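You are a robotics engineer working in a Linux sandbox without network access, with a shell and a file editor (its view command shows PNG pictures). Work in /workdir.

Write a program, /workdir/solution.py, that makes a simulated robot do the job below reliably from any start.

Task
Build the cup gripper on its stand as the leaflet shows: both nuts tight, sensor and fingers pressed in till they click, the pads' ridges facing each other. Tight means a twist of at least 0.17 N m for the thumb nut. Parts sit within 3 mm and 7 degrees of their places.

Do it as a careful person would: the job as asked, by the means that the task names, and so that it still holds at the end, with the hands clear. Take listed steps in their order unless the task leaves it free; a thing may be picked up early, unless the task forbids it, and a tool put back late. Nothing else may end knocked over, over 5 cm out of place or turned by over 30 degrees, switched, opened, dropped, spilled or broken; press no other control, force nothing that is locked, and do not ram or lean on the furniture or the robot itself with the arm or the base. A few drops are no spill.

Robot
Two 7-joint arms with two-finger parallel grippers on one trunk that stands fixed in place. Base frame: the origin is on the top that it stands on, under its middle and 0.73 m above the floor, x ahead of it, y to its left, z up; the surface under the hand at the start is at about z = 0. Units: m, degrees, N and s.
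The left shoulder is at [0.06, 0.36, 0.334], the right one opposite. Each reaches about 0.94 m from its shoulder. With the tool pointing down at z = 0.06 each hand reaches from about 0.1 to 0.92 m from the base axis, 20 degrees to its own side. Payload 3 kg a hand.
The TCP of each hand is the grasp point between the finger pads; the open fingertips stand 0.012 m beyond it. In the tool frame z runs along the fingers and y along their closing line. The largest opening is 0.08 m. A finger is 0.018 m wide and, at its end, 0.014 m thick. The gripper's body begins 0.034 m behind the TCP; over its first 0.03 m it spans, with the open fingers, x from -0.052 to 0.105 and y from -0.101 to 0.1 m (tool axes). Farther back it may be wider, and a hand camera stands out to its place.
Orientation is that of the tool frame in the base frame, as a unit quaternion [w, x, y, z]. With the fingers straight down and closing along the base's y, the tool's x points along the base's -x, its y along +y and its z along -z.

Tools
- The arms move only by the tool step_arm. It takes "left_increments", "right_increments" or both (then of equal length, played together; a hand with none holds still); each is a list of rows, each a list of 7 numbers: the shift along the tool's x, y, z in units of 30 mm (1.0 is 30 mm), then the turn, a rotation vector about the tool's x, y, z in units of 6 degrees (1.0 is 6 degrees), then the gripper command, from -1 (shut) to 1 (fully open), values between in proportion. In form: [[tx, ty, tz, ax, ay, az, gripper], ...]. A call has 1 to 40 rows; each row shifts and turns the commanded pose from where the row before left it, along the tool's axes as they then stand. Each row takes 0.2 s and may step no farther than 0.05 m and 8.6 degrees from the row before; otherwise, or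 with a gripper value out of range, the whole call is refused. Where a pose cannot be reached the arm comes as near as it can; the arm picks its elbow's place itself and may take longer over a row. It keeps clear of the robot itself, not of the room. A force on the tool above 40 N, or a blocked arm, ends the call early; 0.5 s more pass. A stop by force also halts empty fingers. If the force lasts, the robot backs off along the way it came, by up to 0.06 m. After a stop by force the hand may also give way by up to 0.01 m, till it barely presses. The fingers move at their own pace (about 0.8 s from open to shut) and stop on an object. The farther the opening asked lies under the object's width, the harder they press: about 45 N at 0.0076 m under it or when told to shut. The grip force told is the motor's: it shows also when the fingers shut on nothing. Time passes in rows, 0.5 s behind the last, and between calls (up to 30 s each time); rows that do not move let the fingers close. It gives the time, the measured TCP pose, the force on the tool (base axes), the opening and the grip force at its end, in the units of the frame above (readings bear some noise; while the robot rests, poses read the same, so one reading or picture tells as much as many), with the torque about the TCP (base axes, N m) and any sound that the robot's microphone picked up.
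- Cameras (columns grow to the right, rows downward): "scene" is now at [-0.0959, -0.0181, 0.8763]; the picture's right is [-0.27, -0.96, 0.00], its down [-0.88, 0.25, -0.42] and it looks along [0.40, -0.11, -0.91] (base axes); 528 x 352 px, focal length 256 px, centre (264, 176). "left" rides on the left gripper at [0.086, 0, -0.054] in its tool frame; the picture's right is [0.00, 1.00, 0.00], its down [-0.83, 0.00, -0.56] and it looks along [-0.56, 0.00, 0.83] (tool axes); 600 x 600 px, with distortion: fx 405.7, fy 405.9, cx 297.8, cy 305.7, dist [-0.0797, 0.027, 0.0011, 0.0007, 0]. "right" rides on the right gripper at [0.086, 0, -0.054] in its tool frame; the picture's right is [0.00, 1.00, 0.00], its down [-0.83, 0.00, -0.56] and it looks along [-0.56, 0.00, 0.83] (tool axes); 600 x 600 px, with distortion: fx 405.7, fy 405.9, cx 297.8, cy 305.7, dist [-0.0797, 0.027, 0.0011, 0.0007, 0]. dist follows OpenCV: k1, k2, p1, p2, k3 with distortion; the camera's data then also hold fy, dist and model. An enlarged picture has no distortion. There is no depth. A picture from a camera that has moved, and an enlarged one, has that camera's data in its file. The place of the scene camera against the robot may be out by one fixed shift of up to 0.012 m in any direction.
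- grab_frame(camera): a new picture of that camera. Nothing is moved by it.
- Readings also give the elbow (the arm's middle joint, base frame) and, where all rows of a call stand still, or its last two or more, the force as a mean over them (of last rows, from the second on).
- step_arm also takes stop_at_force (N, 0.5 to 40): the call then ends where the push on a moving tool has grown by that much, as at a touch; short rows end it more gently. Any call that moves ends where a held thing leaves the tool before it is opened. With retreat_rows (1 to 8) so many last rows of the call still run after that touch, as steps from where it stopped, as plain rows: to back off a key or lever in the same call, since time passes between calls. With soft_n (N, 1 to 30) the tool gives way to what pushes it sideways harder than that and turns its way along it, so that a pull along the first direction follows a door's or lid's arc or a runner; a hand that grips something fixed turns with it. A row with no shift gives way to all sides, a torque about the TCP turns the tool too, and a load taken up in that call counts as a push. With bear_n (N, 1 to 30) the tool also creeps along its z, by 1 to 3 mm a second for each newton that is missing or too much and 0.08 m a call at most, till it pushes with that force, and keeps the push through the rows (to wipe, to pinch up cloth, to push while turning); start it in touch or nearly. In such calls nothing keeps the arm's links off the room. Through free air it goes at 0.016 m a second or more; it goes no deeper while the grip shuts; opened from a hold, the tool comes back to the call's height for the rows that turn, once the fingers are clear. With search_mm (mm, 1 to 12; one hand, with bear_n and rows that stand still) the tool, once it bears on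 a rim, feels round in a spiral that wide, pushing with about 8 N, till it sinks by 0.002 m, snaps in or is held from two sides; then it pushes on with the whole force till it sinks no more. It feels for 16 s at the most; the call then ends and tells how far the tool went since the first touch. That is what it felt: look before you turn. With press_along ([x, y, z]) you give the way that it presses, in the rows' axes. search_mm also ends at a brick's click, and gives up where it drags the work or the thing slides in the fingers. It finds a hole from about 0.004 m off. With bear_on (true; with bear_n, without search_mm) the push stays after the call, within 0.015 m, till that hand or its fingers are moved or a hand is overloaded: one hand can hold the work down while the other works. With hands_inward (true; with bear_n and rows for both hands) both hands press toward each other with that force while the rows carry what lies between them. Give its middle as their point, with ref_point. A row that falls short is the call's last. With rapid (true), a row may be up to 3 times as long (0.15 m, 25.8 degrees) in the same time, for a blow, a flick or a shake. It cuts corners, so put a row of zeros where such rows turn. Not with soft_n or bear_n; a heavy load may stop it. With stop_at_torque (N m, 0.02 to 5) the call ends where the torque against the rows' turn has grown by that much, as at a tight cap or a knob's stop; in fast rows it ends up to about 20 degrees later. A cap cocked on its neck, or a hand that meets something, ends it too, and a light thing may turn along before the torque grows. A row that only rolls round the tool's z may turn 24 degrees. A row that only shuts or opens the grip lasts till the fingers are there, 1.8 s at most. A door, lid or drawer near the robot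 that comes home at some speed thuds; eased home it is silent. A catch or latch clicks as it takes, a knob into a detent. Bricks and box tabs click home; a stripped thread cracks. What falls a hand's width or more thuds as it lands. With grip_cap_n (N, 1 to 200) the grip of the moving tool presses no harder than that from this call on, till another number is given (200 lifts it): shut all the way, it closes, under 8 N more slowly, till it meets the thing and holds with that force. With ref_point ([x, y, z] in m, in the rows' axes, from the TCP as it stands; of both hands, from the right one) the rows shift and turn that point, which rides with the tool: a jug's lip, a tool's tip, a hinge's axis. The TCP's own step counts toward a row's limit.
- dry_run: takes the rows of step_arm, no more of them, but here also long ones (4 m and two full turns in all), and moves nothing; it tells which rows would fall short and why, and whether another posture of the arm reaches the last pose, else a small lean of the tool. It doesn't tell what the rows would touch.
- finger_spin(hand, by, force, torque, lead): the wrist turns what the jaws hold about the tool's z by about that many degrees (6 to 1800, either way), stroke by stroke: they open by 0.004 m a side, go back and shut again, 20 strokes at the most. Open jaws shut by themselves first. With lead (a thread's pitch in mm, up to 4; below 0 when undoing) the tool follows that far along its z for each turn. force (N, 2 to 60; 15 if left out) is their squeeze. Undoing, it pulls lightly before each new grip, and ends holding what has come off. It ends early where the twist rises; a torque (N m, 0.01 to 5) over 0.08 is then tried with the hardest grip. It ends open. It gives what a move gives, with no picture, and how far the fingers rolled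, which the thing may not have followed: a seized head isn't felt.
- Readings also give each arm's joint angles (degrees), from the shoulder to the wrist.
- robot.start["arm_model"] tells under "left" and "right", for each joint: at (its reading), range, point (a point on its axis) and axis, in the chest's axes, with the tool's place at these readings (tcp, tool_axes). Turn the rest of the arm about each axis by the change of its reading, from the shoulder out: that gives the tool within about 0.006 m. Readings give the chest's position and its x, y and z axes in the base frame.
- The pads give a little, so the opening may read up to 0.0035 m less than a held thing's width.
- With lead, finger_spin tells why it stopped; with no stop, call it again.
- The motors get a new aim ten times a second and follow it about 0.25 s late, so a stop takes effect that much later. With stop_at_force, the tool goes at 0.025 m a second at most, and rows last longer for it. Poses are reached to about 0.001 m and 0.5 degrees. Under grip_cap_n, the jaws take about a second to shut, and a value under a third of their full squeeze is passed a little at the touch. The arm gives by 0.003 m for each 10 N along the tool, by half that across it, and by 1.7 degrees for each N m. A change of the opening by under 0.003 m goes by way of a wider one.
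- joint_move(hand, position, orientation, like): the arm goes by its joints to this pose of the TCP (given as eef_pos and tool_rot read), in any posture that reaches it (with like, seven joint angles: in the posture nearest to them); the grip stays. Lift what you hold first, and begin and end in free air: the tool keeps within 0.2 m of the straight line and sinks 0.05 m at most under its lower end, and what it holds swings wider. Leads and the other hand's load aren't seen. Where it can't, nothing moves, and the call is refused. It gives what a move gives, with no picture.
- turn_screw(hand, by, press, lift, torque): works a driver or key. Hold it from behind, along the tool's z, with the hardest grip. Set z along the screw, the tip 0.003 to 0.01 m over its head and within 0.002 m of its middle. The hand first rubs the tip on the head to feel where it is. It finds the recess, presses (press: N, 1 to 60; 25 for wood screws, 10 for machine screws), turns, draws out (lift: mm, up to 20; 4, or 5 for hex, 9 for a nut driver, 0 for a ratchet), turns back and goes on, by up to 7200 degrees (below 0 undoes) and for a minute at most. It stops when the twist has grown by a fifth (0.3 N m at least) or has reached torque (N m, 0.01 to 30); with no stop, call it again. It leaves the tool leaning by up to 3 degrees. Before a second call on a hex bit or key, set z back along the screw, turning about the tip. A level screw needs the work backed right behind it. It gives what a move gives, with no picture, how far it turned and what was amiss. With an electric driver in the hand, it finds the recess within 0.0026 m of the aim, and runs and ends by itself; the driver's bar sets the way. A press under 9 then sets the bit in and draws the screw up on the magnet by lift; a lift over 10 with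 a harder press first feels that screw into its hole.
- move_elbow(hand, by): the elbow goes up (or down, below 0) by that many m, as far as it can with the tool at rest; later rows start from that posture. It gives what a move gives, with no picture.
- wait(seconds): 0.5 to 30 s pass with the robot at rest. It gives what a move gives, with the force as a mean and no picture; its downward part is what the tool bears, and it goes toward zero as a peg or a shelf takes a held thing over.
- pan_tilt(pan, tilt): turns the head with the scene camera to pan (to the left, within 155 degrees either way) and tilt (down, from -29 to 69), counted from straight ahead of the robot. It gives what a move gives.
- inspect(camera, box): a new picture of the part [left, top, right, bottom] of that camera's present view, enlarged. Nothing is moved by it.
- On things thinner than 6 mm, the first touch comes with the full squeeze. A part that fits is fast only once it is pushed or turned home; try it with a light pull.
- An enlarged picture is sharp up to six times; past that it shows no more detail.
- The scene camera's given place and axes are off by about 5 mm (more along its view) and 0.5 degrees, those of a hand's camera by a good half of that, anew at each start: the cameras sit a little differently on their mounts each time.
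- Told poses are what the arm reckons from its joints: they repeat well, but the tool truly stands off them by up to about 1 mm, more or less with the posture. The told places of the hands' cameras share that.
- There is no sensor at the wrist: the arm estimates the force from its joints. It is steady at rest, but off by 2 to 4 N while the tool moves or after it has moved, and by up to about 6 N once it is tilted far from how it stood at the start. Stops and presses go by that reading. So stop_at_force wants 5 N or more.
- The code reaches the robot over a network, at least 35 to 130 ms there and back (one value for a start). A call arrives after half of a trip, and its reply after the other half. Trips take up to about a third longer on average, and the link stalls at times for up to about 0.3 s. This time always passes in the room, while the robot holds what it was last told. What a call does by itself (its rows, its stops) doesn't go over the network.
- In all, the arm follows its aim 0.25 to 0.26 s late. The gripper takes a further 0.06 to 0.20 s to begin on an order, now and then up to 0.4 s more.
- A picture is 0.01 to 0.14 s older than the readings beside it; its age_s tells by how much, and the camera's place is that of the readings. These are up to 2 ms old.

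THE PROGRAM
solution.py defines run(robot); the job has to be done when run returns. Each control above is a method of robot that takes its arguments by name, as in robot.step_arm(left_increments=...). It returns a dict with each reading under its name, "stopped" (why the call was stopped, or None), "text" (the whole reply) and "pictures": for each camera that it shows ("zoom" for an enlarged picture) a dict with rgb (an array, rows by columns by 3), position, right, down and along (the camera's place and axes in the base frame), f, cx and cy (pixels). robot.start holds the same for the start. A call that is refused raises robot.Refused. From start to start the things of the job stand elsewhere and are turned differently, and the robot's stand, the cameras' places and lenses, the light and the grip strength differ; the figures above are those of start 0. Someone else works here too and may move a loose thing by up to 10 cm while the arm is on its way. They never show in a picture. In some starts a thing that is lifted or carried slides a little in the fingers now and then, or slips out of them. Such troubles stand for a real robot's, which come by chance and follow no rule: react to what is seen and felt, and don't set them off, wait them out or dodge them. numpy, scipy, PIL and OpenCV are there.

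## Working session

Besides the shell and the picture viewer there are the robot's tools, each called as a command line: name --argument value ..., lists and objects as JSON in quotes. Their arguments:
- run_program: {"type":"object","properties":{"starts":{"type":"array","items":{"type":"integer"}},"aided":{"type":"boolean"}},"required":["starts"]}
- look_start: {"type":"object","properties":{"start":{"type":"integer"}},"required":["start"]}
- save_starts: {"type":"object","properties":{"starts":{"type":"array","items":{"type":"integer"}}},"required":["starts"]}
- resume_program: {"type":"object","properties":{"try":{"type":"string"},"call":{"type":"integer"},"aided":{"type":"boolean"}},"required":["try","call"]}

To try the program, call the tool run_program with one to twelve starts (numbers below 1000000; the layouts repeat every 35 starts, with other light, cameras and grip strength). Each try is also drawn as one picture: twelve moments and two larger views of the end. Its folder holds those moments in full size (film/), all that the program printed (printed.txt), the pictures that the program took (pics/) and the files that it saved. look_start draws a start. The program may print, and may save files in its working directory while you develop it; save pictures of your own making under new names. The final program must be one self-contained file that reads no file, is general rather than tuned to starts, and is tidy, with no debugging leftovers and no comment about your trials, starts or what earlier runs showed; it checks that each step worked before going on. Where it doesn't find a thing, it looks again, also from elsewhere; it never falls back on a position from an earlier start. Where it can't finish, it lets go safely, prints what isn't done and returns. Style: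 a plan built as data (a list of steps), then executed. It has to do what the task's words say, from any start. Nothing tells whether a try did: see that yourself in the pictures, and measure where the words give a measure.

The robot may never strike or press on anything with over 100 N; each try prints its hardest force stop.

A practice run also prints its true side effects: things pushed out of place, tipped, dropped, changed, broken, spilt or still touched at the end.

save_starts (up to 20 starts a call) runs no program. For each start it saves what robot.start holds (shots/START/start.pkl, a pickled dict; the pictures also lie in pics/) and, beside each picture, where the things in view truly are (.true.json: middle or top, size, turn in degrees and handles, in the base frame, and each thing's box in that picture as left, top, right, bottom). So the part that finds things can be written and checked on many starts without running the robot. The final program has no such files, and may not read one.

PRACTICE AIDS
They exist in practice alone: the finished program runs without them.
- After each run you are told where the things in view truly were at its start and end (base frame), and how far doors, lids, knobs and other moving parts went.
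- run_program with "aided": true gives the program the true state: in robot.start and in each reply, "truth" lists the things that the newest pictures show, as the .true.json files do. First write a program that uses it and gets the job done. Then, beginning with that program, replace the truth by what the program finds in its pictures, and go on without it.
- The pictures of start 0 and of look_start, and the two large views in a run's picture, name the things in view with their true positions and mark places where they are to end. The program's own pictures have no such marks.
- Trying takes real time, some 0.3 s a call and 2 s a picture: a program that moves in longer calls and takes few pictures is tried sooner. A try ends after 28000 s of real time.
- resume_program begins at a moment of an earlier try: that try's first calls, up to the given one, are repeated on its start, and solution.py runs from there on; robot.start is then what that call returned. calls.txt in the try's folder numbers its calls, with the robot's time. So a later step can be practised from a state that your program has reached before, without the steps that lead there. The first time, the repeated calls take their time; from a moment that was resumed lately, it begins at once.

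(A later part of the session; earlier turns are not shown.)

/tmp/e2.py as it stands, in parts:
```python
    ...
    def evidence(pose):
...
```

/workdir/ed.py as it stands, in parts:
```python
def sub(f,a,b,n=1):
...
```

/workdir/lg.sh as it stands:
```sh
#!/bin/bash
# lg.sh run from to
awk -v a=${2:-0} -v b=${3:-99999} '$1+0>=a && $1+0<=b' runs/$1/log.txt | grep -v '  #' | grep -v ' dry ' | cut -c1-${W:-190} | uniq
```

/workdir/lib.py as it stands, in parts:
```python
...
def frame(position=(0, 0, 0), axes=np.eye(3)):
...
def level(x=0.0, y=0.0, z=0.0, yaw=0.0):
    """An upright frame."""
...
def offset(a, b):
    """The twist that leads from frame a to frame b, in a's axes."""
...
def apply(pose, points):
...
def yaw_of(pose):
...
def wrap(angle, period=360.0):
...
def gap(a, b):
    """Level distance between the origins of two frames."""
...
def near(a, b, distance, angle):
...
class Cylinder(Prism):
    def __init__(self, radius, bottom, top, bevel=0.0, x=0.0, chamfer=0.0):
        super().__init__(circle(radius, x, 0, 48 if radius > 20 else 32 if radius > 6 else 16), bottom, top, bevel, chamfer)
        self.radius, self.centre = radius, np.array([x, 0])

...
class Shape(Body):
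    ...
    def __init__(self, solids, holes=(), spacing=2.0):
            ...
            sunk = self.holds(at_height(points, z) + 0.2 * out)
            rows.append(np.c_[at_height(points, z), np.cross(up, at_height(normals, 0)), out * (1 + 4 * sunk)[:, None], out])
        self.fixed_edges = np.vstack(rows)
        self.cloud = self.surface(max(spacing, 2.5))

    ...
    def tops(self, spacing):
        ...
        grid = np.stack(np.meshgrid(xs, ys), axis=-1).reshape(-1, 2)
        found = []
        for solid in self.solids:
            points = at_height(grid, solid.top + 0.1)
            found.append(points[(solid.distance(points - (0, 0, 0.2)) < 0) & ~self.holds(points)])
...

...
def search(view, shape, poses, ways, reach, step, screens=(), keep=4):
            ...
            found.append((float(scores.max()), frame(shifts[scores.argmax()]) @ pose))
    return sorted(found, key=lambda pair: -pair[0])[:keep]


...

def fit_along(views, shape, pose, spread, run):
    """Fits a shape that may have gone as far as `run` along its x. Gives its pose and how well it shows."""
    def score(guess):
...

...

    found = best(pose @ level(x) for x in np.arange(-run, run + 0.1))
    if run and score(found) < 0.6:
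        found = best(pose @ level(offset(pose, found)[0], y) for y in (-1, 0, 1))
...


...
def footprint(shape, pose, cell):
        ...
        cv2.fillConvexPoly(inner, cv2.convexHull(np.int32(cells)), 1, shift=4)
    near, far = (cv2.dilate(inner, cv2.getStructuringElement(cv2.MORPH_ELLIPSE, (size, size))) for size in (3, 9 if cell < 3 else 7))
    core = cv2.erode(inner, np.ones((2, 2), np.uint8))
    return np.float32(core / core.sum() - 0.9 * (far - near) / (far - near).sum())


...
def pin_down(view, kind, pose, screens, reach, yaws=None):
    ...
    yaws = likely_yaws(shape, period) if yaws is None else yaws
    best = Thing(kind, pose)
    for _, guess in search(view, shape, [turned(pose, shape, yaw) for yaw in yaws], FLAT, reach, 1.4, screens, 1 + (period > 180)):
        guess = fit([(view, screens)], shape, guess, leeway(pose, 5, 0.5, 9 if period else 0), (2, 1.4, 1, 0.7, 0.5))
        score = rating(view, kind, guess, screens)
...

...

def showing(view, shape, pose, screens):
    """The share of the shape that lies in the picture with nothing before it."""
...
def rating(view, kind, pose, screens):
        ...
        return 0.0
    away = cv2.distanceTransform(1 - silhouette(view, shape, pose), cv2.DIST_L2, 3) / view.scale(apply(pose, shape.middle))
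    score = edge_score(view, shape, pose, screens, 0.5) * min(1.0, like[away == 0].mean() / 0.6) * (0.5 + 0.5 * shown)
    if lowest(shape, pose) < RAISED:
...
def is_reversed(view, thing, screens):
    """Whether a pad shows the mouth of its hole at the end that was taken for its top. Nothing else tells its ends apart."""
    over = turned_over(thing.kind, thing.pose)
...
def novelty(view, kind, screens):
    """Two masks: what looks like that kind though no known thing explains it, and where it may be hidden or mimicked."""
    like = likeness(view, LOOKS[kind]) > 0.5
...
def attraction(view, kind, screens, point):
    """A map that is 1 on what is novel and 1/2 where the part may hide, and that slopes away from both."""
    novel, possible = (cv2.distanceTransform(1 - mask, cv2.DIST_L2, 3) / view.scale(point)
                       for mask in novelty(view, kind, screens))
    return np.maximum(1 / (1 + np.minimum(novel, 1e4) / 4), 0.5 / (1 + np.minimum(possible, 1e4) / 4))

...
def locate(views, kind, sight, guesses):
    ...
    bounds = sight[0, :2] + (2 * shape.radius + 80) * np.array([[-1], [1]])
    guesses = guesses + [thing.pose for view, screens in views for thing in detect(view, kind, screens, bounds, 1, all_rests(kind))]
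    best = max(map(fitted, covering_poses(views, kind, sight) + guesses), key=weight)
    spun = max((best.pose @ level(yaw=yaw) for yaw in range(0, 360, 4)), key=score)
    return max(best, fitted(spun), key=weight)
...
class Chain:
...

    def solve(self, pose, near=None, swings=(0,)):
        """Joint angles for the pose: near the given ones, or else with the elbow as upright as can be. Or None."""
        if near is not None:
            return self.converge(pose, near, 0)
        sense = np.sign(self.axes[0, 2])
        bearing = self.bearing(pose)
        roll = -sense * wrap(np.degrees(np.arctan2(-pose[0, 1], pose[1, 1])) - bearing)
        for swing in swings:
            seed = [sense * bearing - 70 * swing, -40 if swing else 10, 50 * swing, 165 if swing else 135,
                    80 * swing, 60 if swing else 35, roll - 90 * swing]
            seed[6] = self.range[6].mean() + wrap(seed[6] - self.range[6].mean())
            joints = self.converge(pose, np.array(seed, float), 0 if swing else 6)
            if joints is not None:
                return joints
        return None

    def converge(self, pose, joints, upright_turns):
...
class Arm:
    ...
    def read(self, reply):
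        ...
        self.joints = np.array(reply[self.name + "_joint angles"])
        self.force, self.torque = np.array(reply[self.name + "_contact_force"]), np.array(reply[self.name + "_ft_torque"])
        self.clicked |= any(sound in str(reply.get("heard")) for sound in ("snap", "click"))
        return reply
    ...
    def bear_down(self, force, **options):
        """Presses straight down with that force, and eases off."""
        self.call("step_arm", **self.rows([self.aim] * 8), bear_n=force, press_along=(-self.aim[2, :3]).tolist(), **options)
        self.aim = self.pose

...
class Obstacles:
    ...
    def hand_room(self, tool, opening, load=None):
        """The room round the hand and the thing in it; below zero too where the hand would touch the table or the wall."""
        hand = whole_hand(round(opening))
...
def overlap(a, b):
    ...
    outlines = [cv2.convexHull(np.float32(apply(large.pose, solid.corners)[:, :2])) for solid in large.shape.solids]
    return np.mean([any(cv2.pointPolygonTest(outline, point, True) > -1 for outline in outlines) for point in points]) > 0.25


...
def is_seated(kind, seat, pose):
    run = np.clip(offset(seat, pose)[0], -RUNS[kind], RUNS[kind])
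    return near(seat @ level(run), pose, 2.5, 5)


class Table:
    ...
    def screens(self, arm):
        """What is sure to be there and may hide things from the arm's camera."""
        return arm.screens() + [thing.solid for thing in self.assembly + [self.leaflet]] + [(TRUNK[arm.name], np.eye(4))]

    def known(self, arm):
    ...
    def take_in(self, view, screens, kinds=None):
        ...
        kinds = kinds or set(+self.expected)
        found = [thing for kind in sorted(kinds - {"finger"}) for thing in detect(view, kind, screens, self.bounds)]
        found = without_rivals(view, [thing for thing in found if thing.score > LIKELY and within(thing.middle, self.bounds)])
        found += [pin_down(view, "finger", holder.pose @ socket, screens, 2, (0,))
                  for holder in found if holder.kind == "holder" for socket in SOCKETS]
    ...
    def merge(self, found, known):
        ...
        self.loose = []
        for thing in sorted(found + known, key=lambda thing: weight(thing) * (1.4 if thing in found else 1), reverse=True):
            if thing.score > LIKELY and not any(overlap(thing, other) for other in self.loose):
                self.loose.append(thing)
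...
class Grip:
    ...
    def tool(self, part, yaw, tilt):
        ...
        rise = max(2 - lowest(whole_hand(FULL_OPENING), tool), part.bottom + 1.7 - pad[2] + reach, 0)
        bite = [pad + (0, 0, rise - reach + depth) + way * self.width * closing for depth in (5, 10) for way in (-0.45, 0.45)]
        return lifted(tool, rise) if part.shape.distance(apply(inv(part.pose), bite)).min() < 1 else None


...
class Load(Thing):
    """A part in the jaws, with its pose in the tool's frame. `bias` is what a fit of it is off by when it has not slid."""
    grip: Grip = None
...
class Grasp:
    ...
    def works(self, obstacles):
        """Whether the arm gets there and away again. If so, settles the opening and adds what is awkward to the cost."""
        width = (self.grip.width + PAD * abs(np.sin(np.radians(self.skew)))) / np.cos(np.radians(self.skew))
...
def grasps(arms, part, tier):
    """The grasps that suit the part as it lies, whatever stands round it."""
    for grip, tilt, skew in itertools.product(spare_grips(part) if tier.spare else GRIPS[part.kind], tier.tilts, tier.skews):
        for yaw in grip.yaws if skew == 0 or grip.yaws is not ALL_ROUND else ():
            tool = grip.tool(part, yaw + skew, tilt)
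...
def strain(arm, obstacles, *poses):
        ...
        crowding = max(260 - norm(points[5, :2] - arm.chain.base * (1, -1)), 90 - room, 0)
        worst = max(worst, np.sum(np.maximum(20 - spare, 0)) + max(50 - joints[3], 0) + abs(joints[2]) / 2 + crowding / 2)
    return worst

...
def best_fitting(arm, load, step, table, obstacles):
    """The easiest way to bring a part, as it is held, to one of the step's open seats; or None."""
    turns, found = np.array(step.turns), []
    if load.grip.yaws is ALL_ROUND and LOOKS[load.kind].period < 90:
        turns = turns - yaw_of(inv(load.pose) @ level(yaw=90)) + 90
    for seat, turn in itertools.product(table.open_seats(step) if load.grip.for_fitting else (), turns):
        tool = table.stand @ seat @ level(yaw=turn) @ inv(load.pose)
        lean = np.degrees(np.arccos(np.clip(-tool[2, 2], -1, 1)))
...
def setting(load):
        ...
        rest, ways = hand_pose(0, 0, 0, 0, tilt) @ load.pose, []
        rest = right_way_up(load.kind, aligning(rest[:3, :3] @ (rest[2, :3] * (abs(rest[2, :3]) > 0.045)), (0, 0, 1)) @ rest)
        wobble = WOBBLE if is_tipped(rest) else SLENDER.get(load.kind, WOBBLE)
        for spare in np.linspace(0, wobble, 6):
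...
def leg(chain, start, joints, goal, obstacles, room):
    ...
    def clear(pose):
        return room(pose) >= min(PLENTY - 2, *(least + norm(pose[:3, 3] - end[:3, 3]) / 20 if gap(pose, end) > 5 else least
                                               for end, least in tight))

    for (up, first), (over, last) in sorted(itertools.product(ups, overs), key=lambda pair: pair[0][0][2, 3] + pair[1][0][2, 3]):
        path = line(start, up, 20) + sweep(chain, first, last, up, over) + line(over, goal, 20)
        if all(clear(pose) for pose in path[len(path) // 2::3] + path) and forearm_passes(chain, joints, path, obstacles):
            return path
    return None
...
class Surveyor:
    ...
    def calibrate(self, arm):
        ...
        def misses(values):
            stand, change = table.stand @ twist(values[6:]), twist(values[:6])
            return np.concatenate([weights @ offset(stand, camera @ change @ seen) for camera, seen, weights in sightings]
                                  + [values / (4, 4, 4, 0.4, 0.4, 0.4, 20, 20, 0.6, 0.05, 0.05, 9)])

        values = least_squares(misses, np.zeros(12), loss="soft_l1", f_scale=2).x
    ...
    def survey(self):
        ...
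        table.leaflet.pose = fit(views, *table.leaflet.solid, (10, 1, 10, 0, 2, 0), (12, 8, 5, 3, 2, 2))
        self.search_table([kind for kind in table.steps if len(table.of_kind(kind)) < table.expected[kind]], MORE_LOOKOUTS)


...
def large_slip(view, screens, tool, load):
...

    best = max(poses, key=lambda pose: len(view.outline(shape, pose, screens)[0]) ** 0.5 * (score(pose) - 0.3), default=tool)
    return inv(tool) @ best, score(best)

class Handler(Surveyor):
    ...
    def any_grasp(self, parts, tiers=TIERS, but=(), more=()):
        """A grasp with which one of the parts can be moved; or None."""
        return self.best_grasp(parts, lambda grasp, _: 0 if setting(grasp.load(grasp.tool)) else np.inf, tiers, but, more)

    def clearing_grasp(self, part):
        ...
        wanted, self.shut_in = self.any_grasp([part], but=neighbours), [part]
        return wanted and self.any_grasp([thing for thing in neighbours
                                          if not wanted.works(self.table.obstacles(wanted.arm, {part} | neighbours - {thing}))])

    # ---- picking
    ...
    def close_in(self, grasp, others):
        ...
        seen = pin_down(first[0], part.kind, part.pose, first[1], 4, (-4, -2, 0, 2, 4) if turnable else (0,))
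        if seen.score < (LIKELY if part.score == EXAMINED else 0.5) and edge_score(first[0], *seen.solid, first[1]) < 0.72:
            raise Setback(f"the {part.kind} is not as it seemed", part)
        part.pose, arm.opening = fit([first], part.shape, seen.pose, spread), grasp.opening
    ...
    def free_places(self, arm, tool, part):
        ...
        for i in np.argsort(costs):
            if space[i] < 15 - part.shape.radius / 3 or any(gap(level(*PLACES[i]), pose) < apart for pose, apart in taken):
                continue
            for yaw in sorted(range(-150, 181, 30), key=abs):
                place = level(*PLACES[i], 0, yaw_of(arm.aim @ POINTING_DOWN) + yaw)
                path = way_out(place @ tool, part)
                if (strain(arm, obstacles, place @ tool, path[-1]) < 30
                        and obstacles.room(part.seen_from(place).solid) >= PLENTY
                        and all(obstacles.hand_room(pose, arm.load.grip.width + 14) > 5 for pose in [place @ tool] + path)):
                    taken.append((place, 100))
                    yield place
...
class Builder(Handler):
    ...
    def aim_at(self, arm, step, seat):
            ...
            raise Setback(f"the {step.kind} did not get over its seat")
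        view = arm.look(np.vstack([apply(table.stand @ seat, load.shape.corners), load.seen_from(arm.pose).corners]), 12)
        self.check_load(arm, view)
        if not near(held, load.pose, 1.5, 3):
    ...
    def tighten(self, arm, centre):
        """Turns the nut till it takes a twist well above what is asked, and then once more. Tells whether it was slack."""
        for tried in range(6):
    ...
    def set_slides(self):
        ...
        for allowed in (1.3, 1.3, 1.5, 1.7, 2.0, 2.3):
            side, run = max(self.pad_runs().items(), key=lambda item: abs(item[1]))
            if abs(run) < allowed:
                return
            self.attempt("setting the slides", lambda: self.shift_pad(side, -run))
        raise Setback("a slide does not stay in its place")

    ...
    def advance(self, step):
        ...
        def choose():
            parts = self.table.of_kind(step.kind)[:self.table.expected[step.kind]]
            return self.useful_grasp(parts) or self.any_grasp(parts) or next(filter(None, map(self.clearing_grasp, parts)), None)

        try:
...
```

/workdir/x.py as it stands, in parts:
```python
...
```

```bash
cd /workdir; cp lib.py /tmp/lib_before.py; python3 - <<'E'
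from ed import *
import re,glob
sub('10','''        super().__init__(circle(radius, x, 0, 48 if radius > 20 else 32 if radius > 6 else 16), bottom, top, bevel, chamfer)
''','''        corners = 48 if radius > 20 else 32 if radius > 6 else 16
        super().__init__(circle(radius, x, 0, corners), bottom, top, bevel, chamfer)
''')
sub('10','''            rows.append(np.c_[at_height(points, z), np.cross(up, at_height(normals, 0)), out * (1 + 4 * sunk)[:, None], out])
''','''            tangents = np.cross(up, at_height(normals, 0))
            rows.append(np.c_[at_height(points, z), tangents, out * (1 + 4 * sunk)[:, None], out])
''')
sub('35','''    near, far = (cv2.dilate(inner, cv2.getStructuringElement(cv2.MORPH_ELLIPSE, (size, size))) for size in (3, 9 if cell < 3 else 7))
''','''    close, far = (cv2.dilate(inner, cv2.getStructuringElement(cv2.MORPH_ELLIPSE, (size, size)))
                  for size in (3, 9 if cell < 3 else 7))
''')
sub('35','0.9 * (far - near) / (far - near).sum()','0.9 * (far - close) / (far - close).sum()')
sub('35','''    best = Thing(kind, pose)
    for _, guess in search(view, shape, [turned(pose, shape, yaw) for yaw in yaws], FLAT, reach, 1.4, screens, 1 + (period > 180)):
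''','''    best, starts = Thing(kind, pose), [turned(pose, shape, yaw) for yaw in yaws]
    for _, guess in search(view, shape, starts, FLAT, reach, 1.4, screens, 1 + (period > 180)):
''')
sub('35','''    away = cv2.distanceTransform(1 - silhouette(view, shape, pose), cv2.DIST_L2, 3) / view.scale(apply(pose, shape.middle))
''','''    away = distances_from(silhouette(view, shape, pose)) / view.scale(apply(pose, shape.middle))
''')
sub('35','''def showing(view''','''def distances_from(mask):
    return cv2.distanceTransform(1 - mask, cv2.DIST_L2, 3)


def showing(view''')
sub('37','''    novel, possible = (cv2.distanceTransform(1 - mask, cv2.DIST_L2, 3) / view.scale(point)
                       for mask in novelty(view, kind, screens))
''','''    novel, possible = (distances_from(mask) / view.scale(point) for mask in novelty(view, kind, screens))
''')
sub('35','''"""Whether a pad shows the mouth of its hole at the end that was taken for its top. Nothing else tells its ends apart."""''',
 '''"""Whether a pad shows its hole at the end that was taken for its top. Nothing else tells its ends apart."""''')
sub('37','''"""Two masks: what looks like that kind though no known thing explains it, and where it may be hidden or mimicked."""''',
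 '''"""Two masks: what looks like that kind though no known thing explains it, and where the part may be at all."""''')
sub('37','''    found = []
    for area, foot, head in zip(stats[1:, cv2.CC_STAT_AREA], *(view.on_level(centres[1:], z) for z in (0, HIGHEST_REST))):
''','''    found, ends = [], [view.on_level(centres[1:], z) for z in (0, HIGHEST_REST)]
    for area, foot, head in zip(stats[1:, cv2.CC_STAT_AREA], *ends):
''')
sub('37','''    guesses = guesses + [thing.pose for view, screens in views for thing in detect(view, kind, screens, bounds, 1, all_rests(kind))]
    best = max(map(fitted, covering_poses(views, kind, sight) + guesses), key=weight)
''','''    flat = [thing.pose for view, screens in views for thing in detect(view, kind, screens, bounds, 1, all_rests(kind))]
    best = max(map(fitted, covering_poses(views, kind, sight) + guesses + flat), key=weight)
''')
sub('40','''        self.force, self.torque = np.array(reply[self.name + "_contact_force"]), np.array(reply[self.name + "_ft_torque"])
''','''        self.force = np.array(reply[self.name + "_contact_force"])
''')
sub('40','''        self.call("step_arm", **self.rows([self.aim] * 8), bear_n=force, press_along=(-self.aim[2, :3]).tolist(), **options)
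''','''        down = (-self.aim[2, :3]).tolist()
        self.call("step_arm", **self.rows([self.aim] * 8), bear_n=force, press_along=down, **options)
''')
sub('40','''    def solve(self, pose, near=None, swings=(0,)):
        """Joint angles for the pose: near the given ones, or else with the elbow as upright as can be. Or None."""
        if near is not None:
            return self.converge(pose, near, 0)
        sense = np.sign(self.axes[0, 2])
        bearing = self.bearing(pose)
        roll = -sense * wrap(np.degrees(np.arctan2(-pose[0, 1], pose[1, 1])) - bearing)
        for swing in swings:
            seed = [sense * bearing - 70 * swing, -40 if swing else 10, 50 * swing, 165 if swing else 135,
                    80 * swing, 60 if swing else 35, roll - 90 * swing]
            seed[6] = self.range[6].mean() + wrap(seed[6] - self.range[6].mean())
            joints = self.converge(pose, np.array(seed, float), 0 if swing else 6)
            if joints is not None:
                return joints
        return None
''','''    def solve(self, pose, like=None):
        """Joint angles for the pose: like the given ones, or else with the elbow as upright as can be. Or None."""
        if like is not None:
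            return self.converge(pose, like, 0)
        sense, bearing, middle = np.sign(self.axes[0, 2]), self.bearing(pose), self.range[6].mean()
        roll = -sense * wrap(np.degrees(np.arctan2(-pose[0, 1], pose[1, 1])) - bearing)
        return self.converge(pose, np.array([sense * bearing, 10, 0, 135, 0, 35, middle + wrap(roll - middle)]), 6)
''')
sub('50','''"""The room round the hand and the thing in it; below zero too where the hand would touch the table or the wall."""''',
 '''"""The room round the hand and its load; below zero too where the hand would touch the table or the wall."""''')
sub('55','''    return np.mean([any(cv2.pointPolygonTest(outline, point, True) > -1 for outline in outlines) for point in points]) > 0.25
''','''    covered = [any(cv2.pointPolygonTest(outline, point, True) > -1 for outline in outlines) for point in points]
    return np.mean(covered) > 0.25
''')
sub('55','''        return arm.screens() + [thing.solid for thing in self.assembly + [self.leaflet]] + [(TRUNK[arm.name], np.eye(4))]
''','''        return arm.screens() + [thing.solid for thing in self.assembly + [self.leaflet]] + [(TRUNK[arm.name], level())]
''')
sub('55','''        found = [thing for kind in sorted(kinds - {"finger"}) for thing in detect(view, kind, screens, self.bounds)]
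        found = without_rivals(view, [thing for thing in found if thing.score > LIKELY and within(thing.middle, self.bounds)])
''','''        found = without_rivals(view, [thing for kind in sorted(kinds - {"finger"})
                                      for thing in detect(view, kind, screens, self.bounds)
                                      if thing.score > LIKELY and within(thing.middle, self.bounds)])
''')
sub('55','''        for thing in sorted(found + known, key=lambda thing: weight(thing) * (1.4 if thing in found else 1), reverse=True):
''','''        for thing in sorted(found + known, key=lambda thing: -weight(thing) * (1.4 if thing in found else 1)):
''')
sub('55','''    run = np.clip(offset(seat, pose)[0], -RUNS[kind], RUNS[kind])
    return near(seat @ level(run), pose, 2.5, 5)
''','''    along = np.clip(offset(seat, pose)[0], -RUNS[kind], RUNS[kind])
    return near(seat @ level(along), pose, 2.5, 5)
''')
sub('60','''        bite = [pad + (0, 0, rise - reach + depth) + way * self.width * closing for depth in (5, 10) for way in (-0.45, 0.45)]
''','''        bite = [pad + (0, 0, rise - reach + depth) + way * self.width * closing
                for depth in (5, 10) for way in (-0.45, 0.45)]
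''')
sub('60','''"""A part in the jaws, with its pose in the tool's frame. `bias` is what a fit of it is off by when it has not slid."""''',
 '''"""A part in the jaws, posed in the tool's frame. `bias` is what a fit of it is off by when it has not slid."""''')
sub('60','''"""Whether the arm gets there and away again. If so, settles the opening and adds what is awkward to the cost."""''',
 '''"""Whether the arm gets there and away again. Settles the opening, and adds what is awkward to the cost."""''')
sub('60','''    for grip, tilt, skew in itertools.product(spare_grips(part) if tier.spare else GRIPS[part.kind], tier.tilts, tier.skews):
''','''    grips = spare_grips(part) if tier.spare else GRIPS[part.kind]
    for grip, tilt, skew in itertools.product(grips, tier.tilts, tier.skews):
''')
sub('60','''        worst = max(worst, np.sum(np.maximum(20 - spare, 0)) + max(50 - joints[3], 0) + abs(joints[2]) / 2 + crowding / 2)
''','''        cramp = np.sum(np.maximum(20 - spare, 0)) + max(50 - joints[3], 0) + abs(joints[2]) / 2
        worst = max(worst, cramp + crowding / 2)
''')
sub('60','''        rest = right_way_up(load.kind, aligning(rest[:3, :3] @ (rest[2, :3] * (abs(rest[2, :3]) > 0.045)), (0, 0, 1)) @ rest)
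''','''        up = rest[:3, :3] @ (rest[2, :3] * (abs(rest[2, :3]) > 0.045))
        rest = right_way_up(load.kind, aligning(up, (0, 0, 1)) @ rest)
''')
sub('60','''        return room(pose) >= min(PLENTY - 2, *(least + norm(pose[:3, 3] - end[:3, 3]) / 20 if gap(pose, end) > 5 else least
                                               for end, least in tight))

    for (up, first), (over, last) in sorted(itertools.product(ups, overs), key=lambda pair: pair[0][0][2, 3] + pair[1][0][2, 3]):
        path = line(start, up, 20) + sweep(chain, first, last, up, over) + line(over, goal, 20)
        if all(clear(pose) for pose in path[len(path) // 2::3] + path) and forearm_passes(chain, joints, path, obstacles):
''','''        wanted = [least + norm(pose[:3, 3] - end[:3, 3]) / 20 if gap(pose, end) > 5 else least for end, least in tight]
        return room(pose) >= min(PLENTY - 2, *wanted)

    ways = sorted(itertools.product(ups, overs), key=lambda ends: sum(pose[2, 3] for pose, _ in ends))
    for (up, first), (over, last) in ways:
        path = line(start, up, 20) + sweep(chain, first, last, up, over) + line(over, goal, 20)
        if all(map(clear, path[len(path) // 2::3] + path)) and forearm_passes(chain, joints, path, obstacles):
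''')
sub('60','''    turns, found = np.array(step.turns), []
    if load.grip.yaws is ALL_ROUND and LOOKS[load.kind].period < 90:
        turns = turns - yaw_of(inv(load.pose) @ level(yaw=90)) + 90
    for seat, turn in itertools.product(table.open_seats(step) if load.grip.for_fitting else (), turns):
''','''    yaws, found = np.array(step.turns), []
    if load.grip.yaws is ALL_ROUND and LOOKS[load.kind].period < 90:
        yaws = yaws - yaw_of(inv(load.pose) @ level(yaw=90)) + 90
    for seat, turn in itertools.product(table.open_seats(step) if load.grip.for_fitting else (), yaws):
''')
sub('70','''            return np.concatenate([weights @ offset(stand, camera @ change @ seen) for camera, seen, weights in sightings]
                                  + [values / (4, 4, 4, 0.4, 0.4, 0.4, 20, 20, 0.6, 0.05, 0.05, 9)])
''','''            found = [weights @ offset(stand, camera @ change @ seen) for camera, seen, weights in sightings]
            return np.concatenate(found + [values / (4, 4, 4, 0.4, 0.4, 0.4, 20, 20, 0.6, 0.05, 0.05, 9)])
''')
sub('70','''        self.search_table([kind for kind in table.steps if len(table.of_kind(kind)) < table.expected[kind]], MORE_LOOKOUTS)
''','''        unseen = [kind for kind in table.steps if len(table.of_kind(kind)) < table.expected[kind]]
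        self.search_table(unseen, MORE_LOOKOUTS)
''')
sub('72','''    best = max(poses, key=lambda pose: len(view.outline(shape, pose, screens)[0]) ** 0.5 * (score(pose) - 0.3), default=tool)
''','''    def evidence(pose):
        return len(view.outline(shape, pose, screens)[0]) ** 0.5 * (score(pose) - 0.3)

    best = max(poses, key=evidence, default=tool)
''')
sub('72','''        return self.best_grasp(parts, lambda grasp, _: 0 if setting(grasp.load(grasp.tool)) else np.inf, tiers, but, more)
''','''        def setting_cost(grasp, _):
            return 0 if setting(grasp.load(grasp.tool)) else np.inf

        return self.best_grasp(parts, setting_cost, tiers, but, more)
''')
sub('72','''        return wanted and self.any_grasp([thing for thing in neighbours
                                          if not wanted.works(self.table.obstacles(wanted.arm, {part} | neighbours - {thing}))])
''','''
        def hinders(thing):
            return not wanted.works(self.table.obstacles(wanted.arm, {part} | neighbours - {thing}))

        return wanted and self.any_grasp(list(filter(hinders, neighbours)))
''')
sub('72','''        if seen.score < (LIKELY if part.score == EXAMINED else 0.5) and edge_score(first[0], *seen.solid, first[1]) < 0.72:
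''','''        doubtful = seen.score < (LIKELY if part.score == EXAMINED else 0.5)
        if doubtful and edge_score(first[0], *seen.solid, first[1]) < 0.72:
''')
sub('72','''            if space[i] < 15 - part.shape.radius / 3 or any(gap(level(*PLACES[i]), pose) < apart for pose, apart in taken):
                continue
''','''            spot = level(*PLACES[i])
            if space[i] < 15 - part.shape.radius / 3 or any(gap(spot, pose) < apart for pose, apart in taken):
                continue
''')
sub('72','''                place = level(*PLACES[i], 0, yaw_of(arm.aim @ POINTING_DOWN) + yaw)
                path = way_out(place @ tool, part)
                if (strain(arm, obstacles, place @ tool, path[-1]) < 30
                        and obstacles.room(part.seen_from(place).solid) >= PLENTY
                        and all(obstacles.hand_room(pose, arm.load.grip.width + 14) > 5 for pose in [place @ tool] + path)):
''','''                place = spot @ level(yaw=yaw_of(arm.aim @ POINTING_DOWN) + yaw)
                path = [place @ tool] + way_out(place @ tool, part)
                if (strain(arm, obstacles, path[0], path[-1]) < 30
                        and obstacles.room(part.seen_from(place).solid) >= PLENTY
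                        and all(obstacles.hand_room(pose, arm.load.grip.width + 14) > 5 for pose in path)):
''')
sub('75','''        view = arm.look(np.vstack([apply(table.stand @ seat, load.shape.corners), load.seen_from(arm.pose).corners]), 12)
''','''        corners = np.vstack([apply(table.stand @ seat, load.shape.corners), load.seen_from(arm.pose).corners])
        view = arm.look(corners, 12)
''')
sub('75','''"""Turns the nut till it takes a twist well above what is asked, and then once more. Tells whether it was slack."""''',
 '''"""Turns the nut till it takes a twist well above what is asked, and once more. Tells if it was slack."""''')
sub('75','''            return self.useful_grasp(parts) or self.any_grasp(parts) or next(filter(None, map(self.clearing_grasp, parts)), None)
''','''            return (self.useful_grasp(parts) or self.any_grasp(parts)
                    or next(filter(None, map(self.clearing_grasp, parts)), None))
''')
sub('75','''            side, run = max(self.pad_runs().items(), key=lambda item: abs(item[1]))
            if abs(run) < allowed:
                return
            self.attempt("setting the slides", lambda: self.shift_pad(side, -run))
''','''            side, creep = max(self.pad_runs().items(), key=lambda item: abs(item[1]))
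            if abs(creep) < allowed:
                return
            self.attempt("setting the slides", lambda: self.shift_pad(side, -creep))
''')
f='/workdir/src/30_vision.py'; t=open(f).read()
t=re.sub(r'\bweight\b(?!\.""")','trust',t).replace('key=lambda pair: -pair[0]','key=lambda each: -each[0]')
t=t.replace('def fit_along(views, shape, pose, spread, run):','def fit_along(views, shape, pose, spread, travel):').replace('as far as `run` along','as far as `travel` along').replace('np.arange(-run, run + 0.1)','np.arange(-travel, travel + 0.1)').replace('if run and score','if travel and score')
open(f,'w').write(t)
E
grep -n "swings\|solve(.*near" src/*.py t_*.py | head; ./build.sh lib.py; python3 t_tidy.py 1; diff /tmp/lib_before.py lib.py | grep -c '^>'; grep -n trust lib.py
```

```text
unused top run
unused attr stray 951
unused local limbs spacing
unused local limbs eye
2583 lines; >120: 0 max 120
104
468:        trust = (across / (xx + yy + EDGE_CONTRAST ** 2))[:, 1:-1] ** 2 * ((here >= before) & (here > after))
469:        merit = trust * np.sqrt(here) * np.exp(-(steps[1:-1] / reach) ** 2)
472:        return steps[1:-1][best[1]] + np.clip(0.25 * (before[best] - after[best]) / bend, -0.5, 0.5), trust[best]
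481:    way, trust = view.nearest_edges(pixels, normals, reach)
482:    return float(np.mean(np.sqrt(trust) * (abs(way) <= reach)))
507:    way, trust = view.nearest_edges(pixels, normals, reach)
508:    trust = np.sqrt(trust / (1 + (2.5 * way / reach) ** 2)) * 2 / reach
514:    return of_shape * trust[:, None], of_camera * trust[:, None], way * trust
```

```bash
cd /workdir; export OMP_NUM_THREADS=1; (timeout 400 python3 t_plan.py 15 2>&1 | tail -3 | cut -c1-200) & (timeout 400 python3 t_plan.py 27 2>&1 | tail -3| cut -c1-200); wait; python3 /tmp/t_v.py 2>&1 | tail -3; echo "DEV.update(fast=False,keep=False,most=40)" > x.py; ./build.sh dev x.py; rm -rf src_v9; cp -r src src_v9
```

```text
27 12s PUT stop(527,280)l t12 s0->(410,360) z1.0 | PUT cover(486,159)l t12 s0->(290,-60) z1.0
15 39s PUT pinion(378,254)r t0 s0->(350,-120) z1.0 | PUT disc(130,219)r t22 s0->(230,-60) z1.0 | PUT slide(128,3)r t0 s0->(200,0) z1.0
033_start218/o232_held_finger.pkl 0.7 0.74 [ 2.43 -2.65  0.61 -4.32 -3.88  0.17] [ 0.06  0.89  0.91  0.43  0.   -0.  ] 0.3
033_start218/o252_held_finger.pkl 0.91 0.91 [-0.05 -0.04 -0.04 -0.08 -0.04 -0.18] [-0.    0.24 -0.2   0.56  0.15  0.4 ] 0.2
033_start218/o260_held_finger.pkl 0.93 0.94 [ 0.02 -0.07  0.18 -0.08  0.05  0.06] [ 0.22 -0.47  0.09 -0.03 -0.05 -0.36] 0.2
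```

run_program --starts '[365,377,378,357,370,354,360,366]'

```text
start 365: the program ran to its end; ended at 1577 s after 1181 calls; force stops 0; side effects: none; picture: runs/034_start365/film.png
truly, at the start (base frame, m): adapter disc middle [0.13, 0.219, 0.006], turned -120.0 degrees; light ring middle [0.474, 0.292, 0.005], turned 140.0 degrees; motor block middle [0.296, 0.297, 0.024], turned 73.0 degrees; rail housing middle [0.37, 0.455, 0.009], turned -94.0 degrees; cover plate middle [0.583, 0.463, 0.005], turned 65.0 degrees; pinion middle [0.378, 0.254, 0.005], turned -128.0 degrees; toothed slide middle [0.119, 0.036, 0.011], turned -74.0 degrees; end stop middle [0.473, 0.194, 0.011], turned 141.0 degrees; cup pad middle [0.332, -0.005, 0.017], turned -93.0 degrees; toothed slide middle [0.216, 0.087, 0.011], turned 126.0 degrees; cup pad middle [0.433, -0.189, 0.017], turned -23.0 degrees; thumb nut middle [0.457, -0.276, 0.008], turned 135.0 degrees; gripper finger middle [0.49, 0.024, 0.048], turned -103.0 degrees; thumb nut middle [0.188, -0.151, 0.008], turned -48.0 degrees; gripper finger middle [0.462, -0.097, 0.048], turned -103.0 degrees; leaflet middle [0.682, 0.159, 0.133], turned -84.0 degrees
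truly, at the end (base frame, m): adapter disc middle [0.36, 0.149, 0.034], turned -90.0 degrees; light ring middle [0.36, 0.151, 0.045], turned 91.0 degrees; motor block middle [0.36, 0.149, 0.074], turned 90.0 degrees; rail housing middle [0.36, 0.149, 0.089], turned 90.0 degrees; cover plate middle [0.36, 0.15, 0.103], turned -90.0 degrees; pinion middle [0.36, 0.149, 0.093], turned -102.0 degrees; toothed slide middle [0.36, 0.135, 0.099], turned -90.0 degrees; end stop middle [0.36, 0.079, 0.099], turned 90.0 degrees; cup pad middle [0.361, 0.196, 0.155], turned 91.0 degrees; toothed slide middle [0.361, 0.165, 0.099], turned 90.0 degrees; end stop middle [0.36, 0.222, 0.099], turned 91.0 degrees; cup pad middle [0.361, 0.105, 0.155], turned -90.0 degrees; thumb nut middle [0.36, 0.13, 0.116], turned -81.0 degrees; gripper finger middle [0.361, 0.199, 0.132], turned -89.0 degrees; thumb nut middle [0.36, 0.17, 0.116], turned 93.0 degrees; gripper finger middle [0.36, 0.101, 0.132], turned -90.0 degrees
adapter disc: the fingers did not get round the disc
toothed slides: the right hand was stopped on its way
cup pads: the pad did not come up
The cup gripper is built.

start 377: the program ran to its end; ended at 1523 s after 1122 calls; force stops 0; side effects: none; picture: runs/034_start377/film.png
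truly, at the start (base frame, m): adapter disc middle [0.261, 0.026, 0.006], turned 19.0 degrees; light ring middle [0.271, 0.41, 0.005], turned -135.0 degrees; motor block middle [0.218, 0.173, 0.024], turned 5.0 degrees; rail housing middle [0.379, 0.307, 0.009], turned -108.0 degrees; cover plate middle [0.486, 0.159, 0.005], turned -75.0 degrees; pinion middle [0.386, 0.453, 0.005], turned -78.0 degrees; toothed slide middle [0.295, -0.119, 0.011], turned -1.0 degrees; cup pad middle [0.505, 0.076, 0.017], turned 9.0 degrees; toothed slide middle [0.222, -0.221, 0.011], turned 5.0 degrees; end stop middle [0.527, 0.28, 0.011], turned -128.0 degrees; cup pad middle [0.485, -0.27, 0.017], turned -150.0 degrees; thumb nut middle [0.397, -0.142, 0.008], turned 70.0 degrees; gripper finger middle [0.465, -0.073, 0.048], turned -90.0 degrees; thumb nut middle [0.336, -0.259, 0.008], turned 171.0 degrees; gripper finger middle [0.465, -0.197, 0.048], turned -90.0 degrees; leaflet middle [0.665, 0.111, 0.133], turned -90.0 degrees
truly, at the end (base frame, m): motor block middle [0.36, 0.15, 0.074], turned -90.0 degrees; rail housing middle [0.36, 0.149, 0.089], turned -90.0 degrees; cover plate middle [0.36, 0.15, 0.103], turned -90.0 degrees; pinion middle [0.36, 0.15, 0.093], turned 134.0 degrees; toothed slide middle [0.359, 0.133, 0.099], turned -89.0 degrees; cup pad middle [0.505, 0.076, 0.017], turned 8.0 degrees; toothed slide middle [0.36, 0.166, 0.099], turned 91.0 degrees; end stop middle [0.36, 0.077, 0.099], turned 90.0 degrees; cup pad middle [0.485, -0.27, 0.017], turned -150.0 degrees; thumb nut middle [0.36, 0.13, 0.116], turned -159.0 degrees; gripper finger middle [0.465, -0.073, 0.048], turned -90.0 degrees; thumb nut middle [0.36, 0.17, 0.116],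 turned -57.0 degrees; gripper finger middle [0.465, -0.197, 0.048], turned -90.0 degrees
toothed slides: the left hand was stopped on its way
thumb nuts: the nut slipped out
cup sensor: the right hand was stopped on its way
cup sensor: no way to take the part was found
cup sensor: no way to take the part was found
cup sensor: no way to take the part was found
cup sensor: no way to take the part was found
cup sensor: no way to take the part was found
cup sensor: no way to take the part was found
cup sensor: no way to take the part was found
Stopped at cup sensor: no sensor is to be seen. Not done: cup sensor, fingers, cup pads, setting the slides.

start 378: the program ran to its end; ended at 2344 s after 1632 calls; force stops 0; side effects: none; picture: runs/034_start378/film.png
truly, at the start (base frame, m): adapter disc middle [0.16, 0.207, 0.006], turned -69.0 degrees; light ring middle [0.38, 0.25, 0.005], turned -174.0 degrees; motor block middle [0.35, 0.476, 0.024], turned -105.0 degrees; rail housing middle [0.241, 0.034, 0.009], turned -96.0 degrees; cover plate middle [0.494, 0.325, 0.005], turned 14.0 degrees; toothed slide middle [0.113, -0.117, 0.011], turned 17.0 degrees; cup pad middle [0.388, -0.167, 0.017], turned -16.0 degrees; toothed slide middle [0.387, -0.082, 0.011], turned -23.0 degrees; cup pad middle [0.264, -0.241, 0.017], turned -46.0 degrees; thumb nut middle [0.317, -0.182, 0.008], turned -26.0 degrees; gripper finger middle [0.537, -0.095, 0.048], turned -94.0 degrees; thumb nut middle [0.459, -0.007, 0.008], turned 179.0 degrees; gripper finger middle [0.528, -0.219, 0.048], turned -94.0 degrees; leaflet middle [0.689, 0.15, 0.133], turned -90.0 degrees; parts holder middle [0.532, -0.157, 0.012], turned -94.0 degrees
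truly, at the end (base frame, m): adapter disc middle [0.36, 0.15, 0.034], turned -90.0 degrees; light ring middle [0.36, 0.149, 0.045], turned 91.0 degrees; motor block middle [0.36, 0.149, 0.074], turned -89.0 degrees; rail housing middle [0.36, 0.149, 0.089], turned -89.0 degrees; cover plate middle [0.36, 0.15, 0.103], turned 90.0 degrees; toothed slide middle [0.359, 0.164, 0.099], turned 91.0 degrees; end stop middle [0.361, 0.077, 0.099], turned -89.0 degrees; cup pad middle [0.388, -0.167, 0.017], turned -16.0 degrees; toothed slide middle [0.36, 0.134, 0.099], turned -89.0 degrees; end stop middle [0.359, 0.222, 0.099], turned 90.0 degrees; cup pad middle [0.264, -0.241, 0.017], turned -46.0 degrees; thumb nut middle [0.36, 0.17, 0.116], turned 78.0 degrees; gripper finger middle [0.537, -0.095, 0.048], turned -94.0 degrees; thumb nut middle [0.36, 0.13, 0.116], turned -39.0 degrees; gripper finger middle [0.528, -0.219, 0.048], turned -94.0 degrees; cup sensor middle [0.349, 0.074, 0.016], turned -93.0 degrees
toothed slides: the slide is not between the fingers
cover plate: the left hand was stopped on its way
thumb nuts: the left hand was stopped on its way
cup sensor: no way to take the part was found
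cup sensor: no way to take the part was found
cup sensor: no way to take the part was found
cup sensor: no way to take the part was found
cup sensor: no way to take the part was found
cup sensor: no way to take the part was found
Stopped at cup sensor: no sensor is to be seen. Not done: cup sensor, fingers, cup pads, setting the slides.

start 357: the program ran to its end; ended at 1278 s after 1024 calls; force stops 0; side effects: none; picture: runs/034_start357/film.png
truly, at the start (base frame, m): adapter disc middle [0.336, 0.303, 0.006], turned -62.0 degrees; light ring middle [0.251, -0.004, 0.005], turned -51.0 degrees; motor block middle [0.238, 0.32, 0.024], turned 34.0 degrees; rail housing middle [0.592, 0.226, 0.009], turned -158.0 degrees; cover plate middle [0.14, 0.07, 0.005], turned -31.0 degrees; toothed slide middle [0.351, -0.259, 0.011], turned -35.0 degrees; end stop middle [0.42, -0.156, 0.011], turned 146.0 degrees; cup pad middle [0.189, -0.082, 0.017], turned 65.0 degrees; toothed slide middle [0.25, -0.223, 0.011], turned 87.0 degrees; end stop middle [0.379, 0.206, 0.011], turned 8.0 degrees; cup pad middle [0.298, -0.38, 0.017], turned -8.0 degrees; thumb nut middle [0.488, 0.071, 0.008], turned -48.0 degrees; gripper finger middle [0.487, -0.193, 0.048], turned -88.0 degrees; thumb nut middle [0.454, -0.039, 0.008], turned 120.0 degrees; gripper finger middle [0.492, -0.317, 0.048], turned -88.0 degrees; cup sensor middle [0.487, -0.45, 0.016], turned 119.0 degrees
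truly, at the end (base frame, m): adapter disc middle [0.36, -0.05, 0.034], turned -90.0 degrees; light ring middle [0.36, -0.051, 0.045], turned -90.0 degrees; motor block middle [0.36, -0.049, 0.074], turned 90.0 degrees; rail housing middle [0.36, -0.05, 0.089], turned 90.0 degrees; cover plate middle [0.36, -0.05, 0.103], turned -90.0 degrees; toothed slide middle [0.36, -0.066, 0.099], turned -88.0 degrees; end stop middle [0.361, -0.121, 0.099], turned 92.0 degrees; cup pad middle [0.361, -0.003, 0.155], turned 90.0 degrees; toothed slide middle [0.36, -0.033, 0.099], turned 89.0 degrees; end stop middle [0.36, 0.022, 0.099], turned 90.0 degrees; cup pad middle [0.361, -0.097, 0.155], turned -90.0 degrees; thumb nut middle [0.36, -0.03, 0.116], turned 85.0 degrees; gripper finger middle [0.361, -0.1, 0.132], turned 90.0 degrees; thumb nut middle [0.36, -0.07, 0.116], turned 163.0 degrees; gripper finger middle [0.361, 0.001, 0.132], turned -90.0 degrees; cup sensor middle [0.36, -0.05, 0.117], turned 119.0 degrees
The cup gripper is built.

start 370: the program ran to its end; ended at 1477 s after 1152 calls; force stops 0; side effects: none; picture: runs/034_start370/film.png
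truly, at the start (base frame, m): adapter disc middle [0.394, -0.179, 0.006], turned 110.0 degrees; light ring middle [0.251, -0.004, 0.005], turned 124.0 degrees; motor block middle [0.36, 0.054, 0.024], turned -148.0 degrees; rail housing middle [0.17, 0.2, 0.009], turned -157.0 degrees; cover plate middle [0.364, 0.151, 0.005], turned -168.0 degrees; pinion middle [0.481, 0.304, 0.005], turned 13.0 degrees; toothed slide middle [0.126, -0.183, 0.011], turned -141.0 degrees; end stop middle [0.505, 0.168, 0.011], turned 1.0 degrees; toothed slide middle [0.468, -0.023, 0.011], turned -58.0 degrees; end stop middle [0.366, 0.244, 0.011], turned -179.0 degrees; cup pad middle [0.259, -0.297, 0.017], turned 168.0 degrees; thumb nut middle [0.543, -0.028, 0.008], turned -77.0 degrees; gripper finger middle [0.513, -0.315, 0.048], turned -108.0 degrees; thumb nut middle [0.256, -0.078, 0.008], turned 49.0 degrees; gripper finger middle [0.475, -0.433, 0.048], turned -108.0 degrees; cup sensor middle [0.536, -0.419, 0.007], turned -106.0 degrees
truly, at the end (base frame, m): adapter disc middle [0.36, -0.05, 0.034], turned 89.0 degrees; light ring middle [0.36, -0.05, 0.045], turned -91.0 degrees; motor block middle [0.36, -0.05, 0.074], turned 89.0 degrees; rail housing middle [0.36, -0.05, 0.089], turned -89.0 degrees; cover plate middle [0.361, -0.05, 0.103], turned -90.0 degrees; pinion middle [0.36, -0.05, 0.093], turned 21.0 degrees; toothed slide middle [0.361, -0.065, 0.099], turned -89.0 degrees; end stop middle [0.361, 0.022, 0.105], turned 91.0 degrees; cup pad middle [0.36, -0.004, 0.155], turned 90.0 degrees; toothed slide middle [0.36, -0.035, 0.099], turned 90.0 degrees; end stop middle [0.361, -0.122, 0.099], turned 91.0 degrees; cup pad middle [0.362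, -0.096, 0.155], turned -89.0 degrees; thumb nut middle [0.36, -0.07, 0.116], turned -25.0 degrees; gripper finger middle [0.36, -0.001, 0.132], turned -90.0 degrees; thumb nut middle [0.36, -0.03, 0.116], turned 116.0 degrees; gripper finger middle [0.362, -0.099, 0.132], turned -89.0 degrees
end stops: the stop is not between the fingers
The cup gripper is built.

start 354: the program ran to its end; ended at 1197 s after 925 calls; force stops 0; side effects: none; picture: runs/034_start354/film.png
truly, at the start (base frame, m): adapter disc middle [0.26, 0.334, 0.006], turned -90.0 degrees; light ring middle [0.308, 0.463, 0.005], turned 154.0 degrees; motor block middle [0.47, 0.429, 0.024], turned 69.0 degrees; rail housing middle [0.222, 0.07, 0.009], turned -85.0 degrees; cover plate middle [0.415, 0.174, 0.005], turned 36.0 degrees; toothed slide middle [0.109, -0.196, 0.011], turned 10.0 degrees; end stop middle [0.304, 0.2, 0.011], turned 65.0 degrees; cup pad middle [0.418, -0.072, 0.017], turned -86.0 degrees; toothed slide middle [0.289, -0.349, 0.011], turned -123.0 degrees; end stop middle [0.387, 0.25, 0.011], turned -180.0 degrees; cup pad middle [0.479, -0.372, 0.017], turned 79.0 degrees; thumb nut middle [0.334, -0.128, 0.008], turned 9.0 degrees; gripper finger middle [0.434, -0.147, 0.048], turned -88.0 degrees; thumb nut middle [0.276, -0.111, 0.008], turned 116.0 degrees; gripper finger middle [0.438, -0.271, 0.048], turned -88.0 degrees; cup sensor middle [0.546, -0.22, 0.016], turned 1.0 degrees
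truly, at the end (base frame, m): adapter disc middle [0.36, 0.05, 0.034], turned -90.0 degrees; light ring middle [0.36, 0.05, 0.045], turned 90.0 degrees; motor block middle [0.36, 0.05, 0.074], turned -90.0 degrees; rail housing middle [0.361, 0.05, 0.089], turned -90.0 degrees; cover plate middle [0.36, 0.05, 0.103], turned -89.0 degrees; toothed slide middle [0.36, 0.066, 0.099], turned 90.0 degrees; end stop middle [0.361, 0.122, 0.099], turned 90.0 degrees; cup pad middle [0.362, 0.004, 0.155], turned -91.0 degrees; toothed slide middle [0.361, 0.034, 0.099], turned -90.0 degrees; end stop middle [0.36, -0.023, 0.099], turned 90.0 degrees; cup pad middle [0.361, 0.097, 0.155], turned 90.0 degrees; thumb nut middle [0.36, 0.03, 0.116], turned 123.0 degrees; gripper finger middle [0.36, 0.1, 0.132], turned -90.0 degrees; thumb nut middle [0.36, 0.07, 0.116], turned -106.0 degrees; gripper finger middle [0.361, 0.0, 0.132], turned -90.0 degrees; cup sensor middle [0.36, 0.05, 0.117], turned 15.0 degrees
The cup gripper is built.

start 360: the program ran to its end; ended at 1480 s after 1011 calls; force stops 0; side effects: none; picture: runs/034_start360/film.png
truly, at the start (base frame, m): adapter disc middle [0.255, 0.093, 0.006], turned -19.0 degrees; light ring middle [0.148, 0.105, 0.005], turned -136.0 degrees; motor block middle [0.474, 0.292, 0.024], turned -3.0 degrees; rail housing middle [0.389, 0.134, 0.009], turned 99.0 degrees; cover plate middle [0.421, 0.416, 0.005], turned -71.0 degrees; toothed slide middle [0.362, -0.382, 0.011], turned 61.0 degrees; cup pad middle [0.276, -0.202, 0.017], turned -75.0 degrees; toothed slide middle [0.359, -0.142, 0.011], turned 177.0 degrees; cup pad middle [0.593, -0.352, 0.017], turned -171.0 degrees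; gripper finger middle [0.458, -0.284, 0.048], turned -87.0 degrees; gripper finger middle [0.464, -0.408, 0.048], turned -87.0 degrees; cup sensor middle [0.541, -0.415, 0.016], turned 17.0 degrees; leaflet middle [0.691, 0.017, 0.133], turned -89.0 degrees; parts holder middle [0.461, -0.346, 0.012], turned -87.0 degrees
truly, at the end (base frame, m): cup pad middle [0.276, -0.202, 0.017], turned -75.0 degrees; cup pad middle [0.593, -0.352, 0.017], turned -171.0 degrees; thumb nut middle [0.429, -0.358, 0.011], turned -118.0 degrees; parts holder middle [0.472, -0.347, 0.012], turned -87.0 degrees
end stops: the stop slipped out
thumb nuts: the nut slipped out
thumb nuts: the left hand was stopped on its way
thumb nuts: the nut did not come up
Stopped at thumb nuts: no nut is to be seen. Not done: thumb nuts, checking the nuts, cup sensor, fingers, cup pads, setting the slides.
withdrawing: the left hand has no way there
withdrawing: the left hand has no way there

start 366: the program ran to its end; ended at 1253 s after 955 calls; force stops 1, the hardest at 40 N; side effects: none; picture: runs/034_start366/film.png
truly, at the start (base frame, m): adapter disc middle [0.116, 0.132, 0.006], turned -68.0 degrees; light ring middle [0.112, 0.031, 0.005], turned 108.0 degrees; motor block middle [0.221, 0.307, 0.024], turned 144.0 degrees; rail housing middle [0.353, 0.192, 0.009], turned -98.0 degrees; cover plate middle [0.5, 0.252, 0.005], turned -77.0 degrees; toothed slide middle [0.261, -0.196, 0.011], turned -60.0 degrees; cup pad middle [0.336, -0.49, 0.017], turned -70.0 degrees; toothed slide middle [0.423, -0.135, 0.011], turned -47.0 degrees; end stop middle [0.199, -0.03, 0.011], turned -46.0 degrees; cup pad middle [0.299, -0.317, 0.017],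 turned -92.0 degrees; thumb nut middle [0.302, -0.405, 0.008], turned -131.0 degrees; gripper finger middle [0.405, -0.256, 0.048], turned -90.0 degrees; thumb nut middle [0.398, -0.034, 0.008], turned -124.0 degrees; gripper finger middle [0.405, -0.38, 0.048], turned -90.0 degrees; leaflet middle [0.607, -0.081, 0.133], turned -84.0 degrees; parts holder middle [0.405, -0.318, 0.012], turned -90.0 degrees
truly, at the end (base frame, m): adapter disc middle [0.311, -0.05, 0.034], turned -90.0 degrees; light ring middle [0.311, -0.05, 0.045], turned 90.0 degrees; motor block middle [0.311, -0.051, 0.074], turned 90.0 degrees; rail housing middle [0.311, -0.051, 0.089], turned -90.0 degrees; cover plate middle [0.311, -0.05, 0.103], turned -90.0 degrees; toothed slide middle [0.311, -0.035, 0.099], turned 90.0 degrees; end stop middle [0.311, 0.022, 0.099], turned -90.0 degrees; cup pad middle [0.312, -0.004, 0.155], turned 90.0 degrees; toothed slide middle [0.311, -0.065, 0.099], turned -90.0 degrees; end stop middle [0.311, -0.122, 0.099], turned -90.0 degrees; cup pad middle [0.311, -0.096, 0.155], turned -90.0 degrees; thumb nut middle [0.31, -0.07, 0.116], turned 128.0 degrees; gripper finger middle [0.312, -0.001, 0.132], turned -90.0 degrees; thumb nut middle [0.31, -0.03, 0.116], turned -77.0 degrees; gripper finger middle [0.311, -0.099, 0.132], turned -90.0 degrees; cup sensor middle [0.311, -0.05, 0.117], turned 47.0 degrees
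The cup gripper is built.
```

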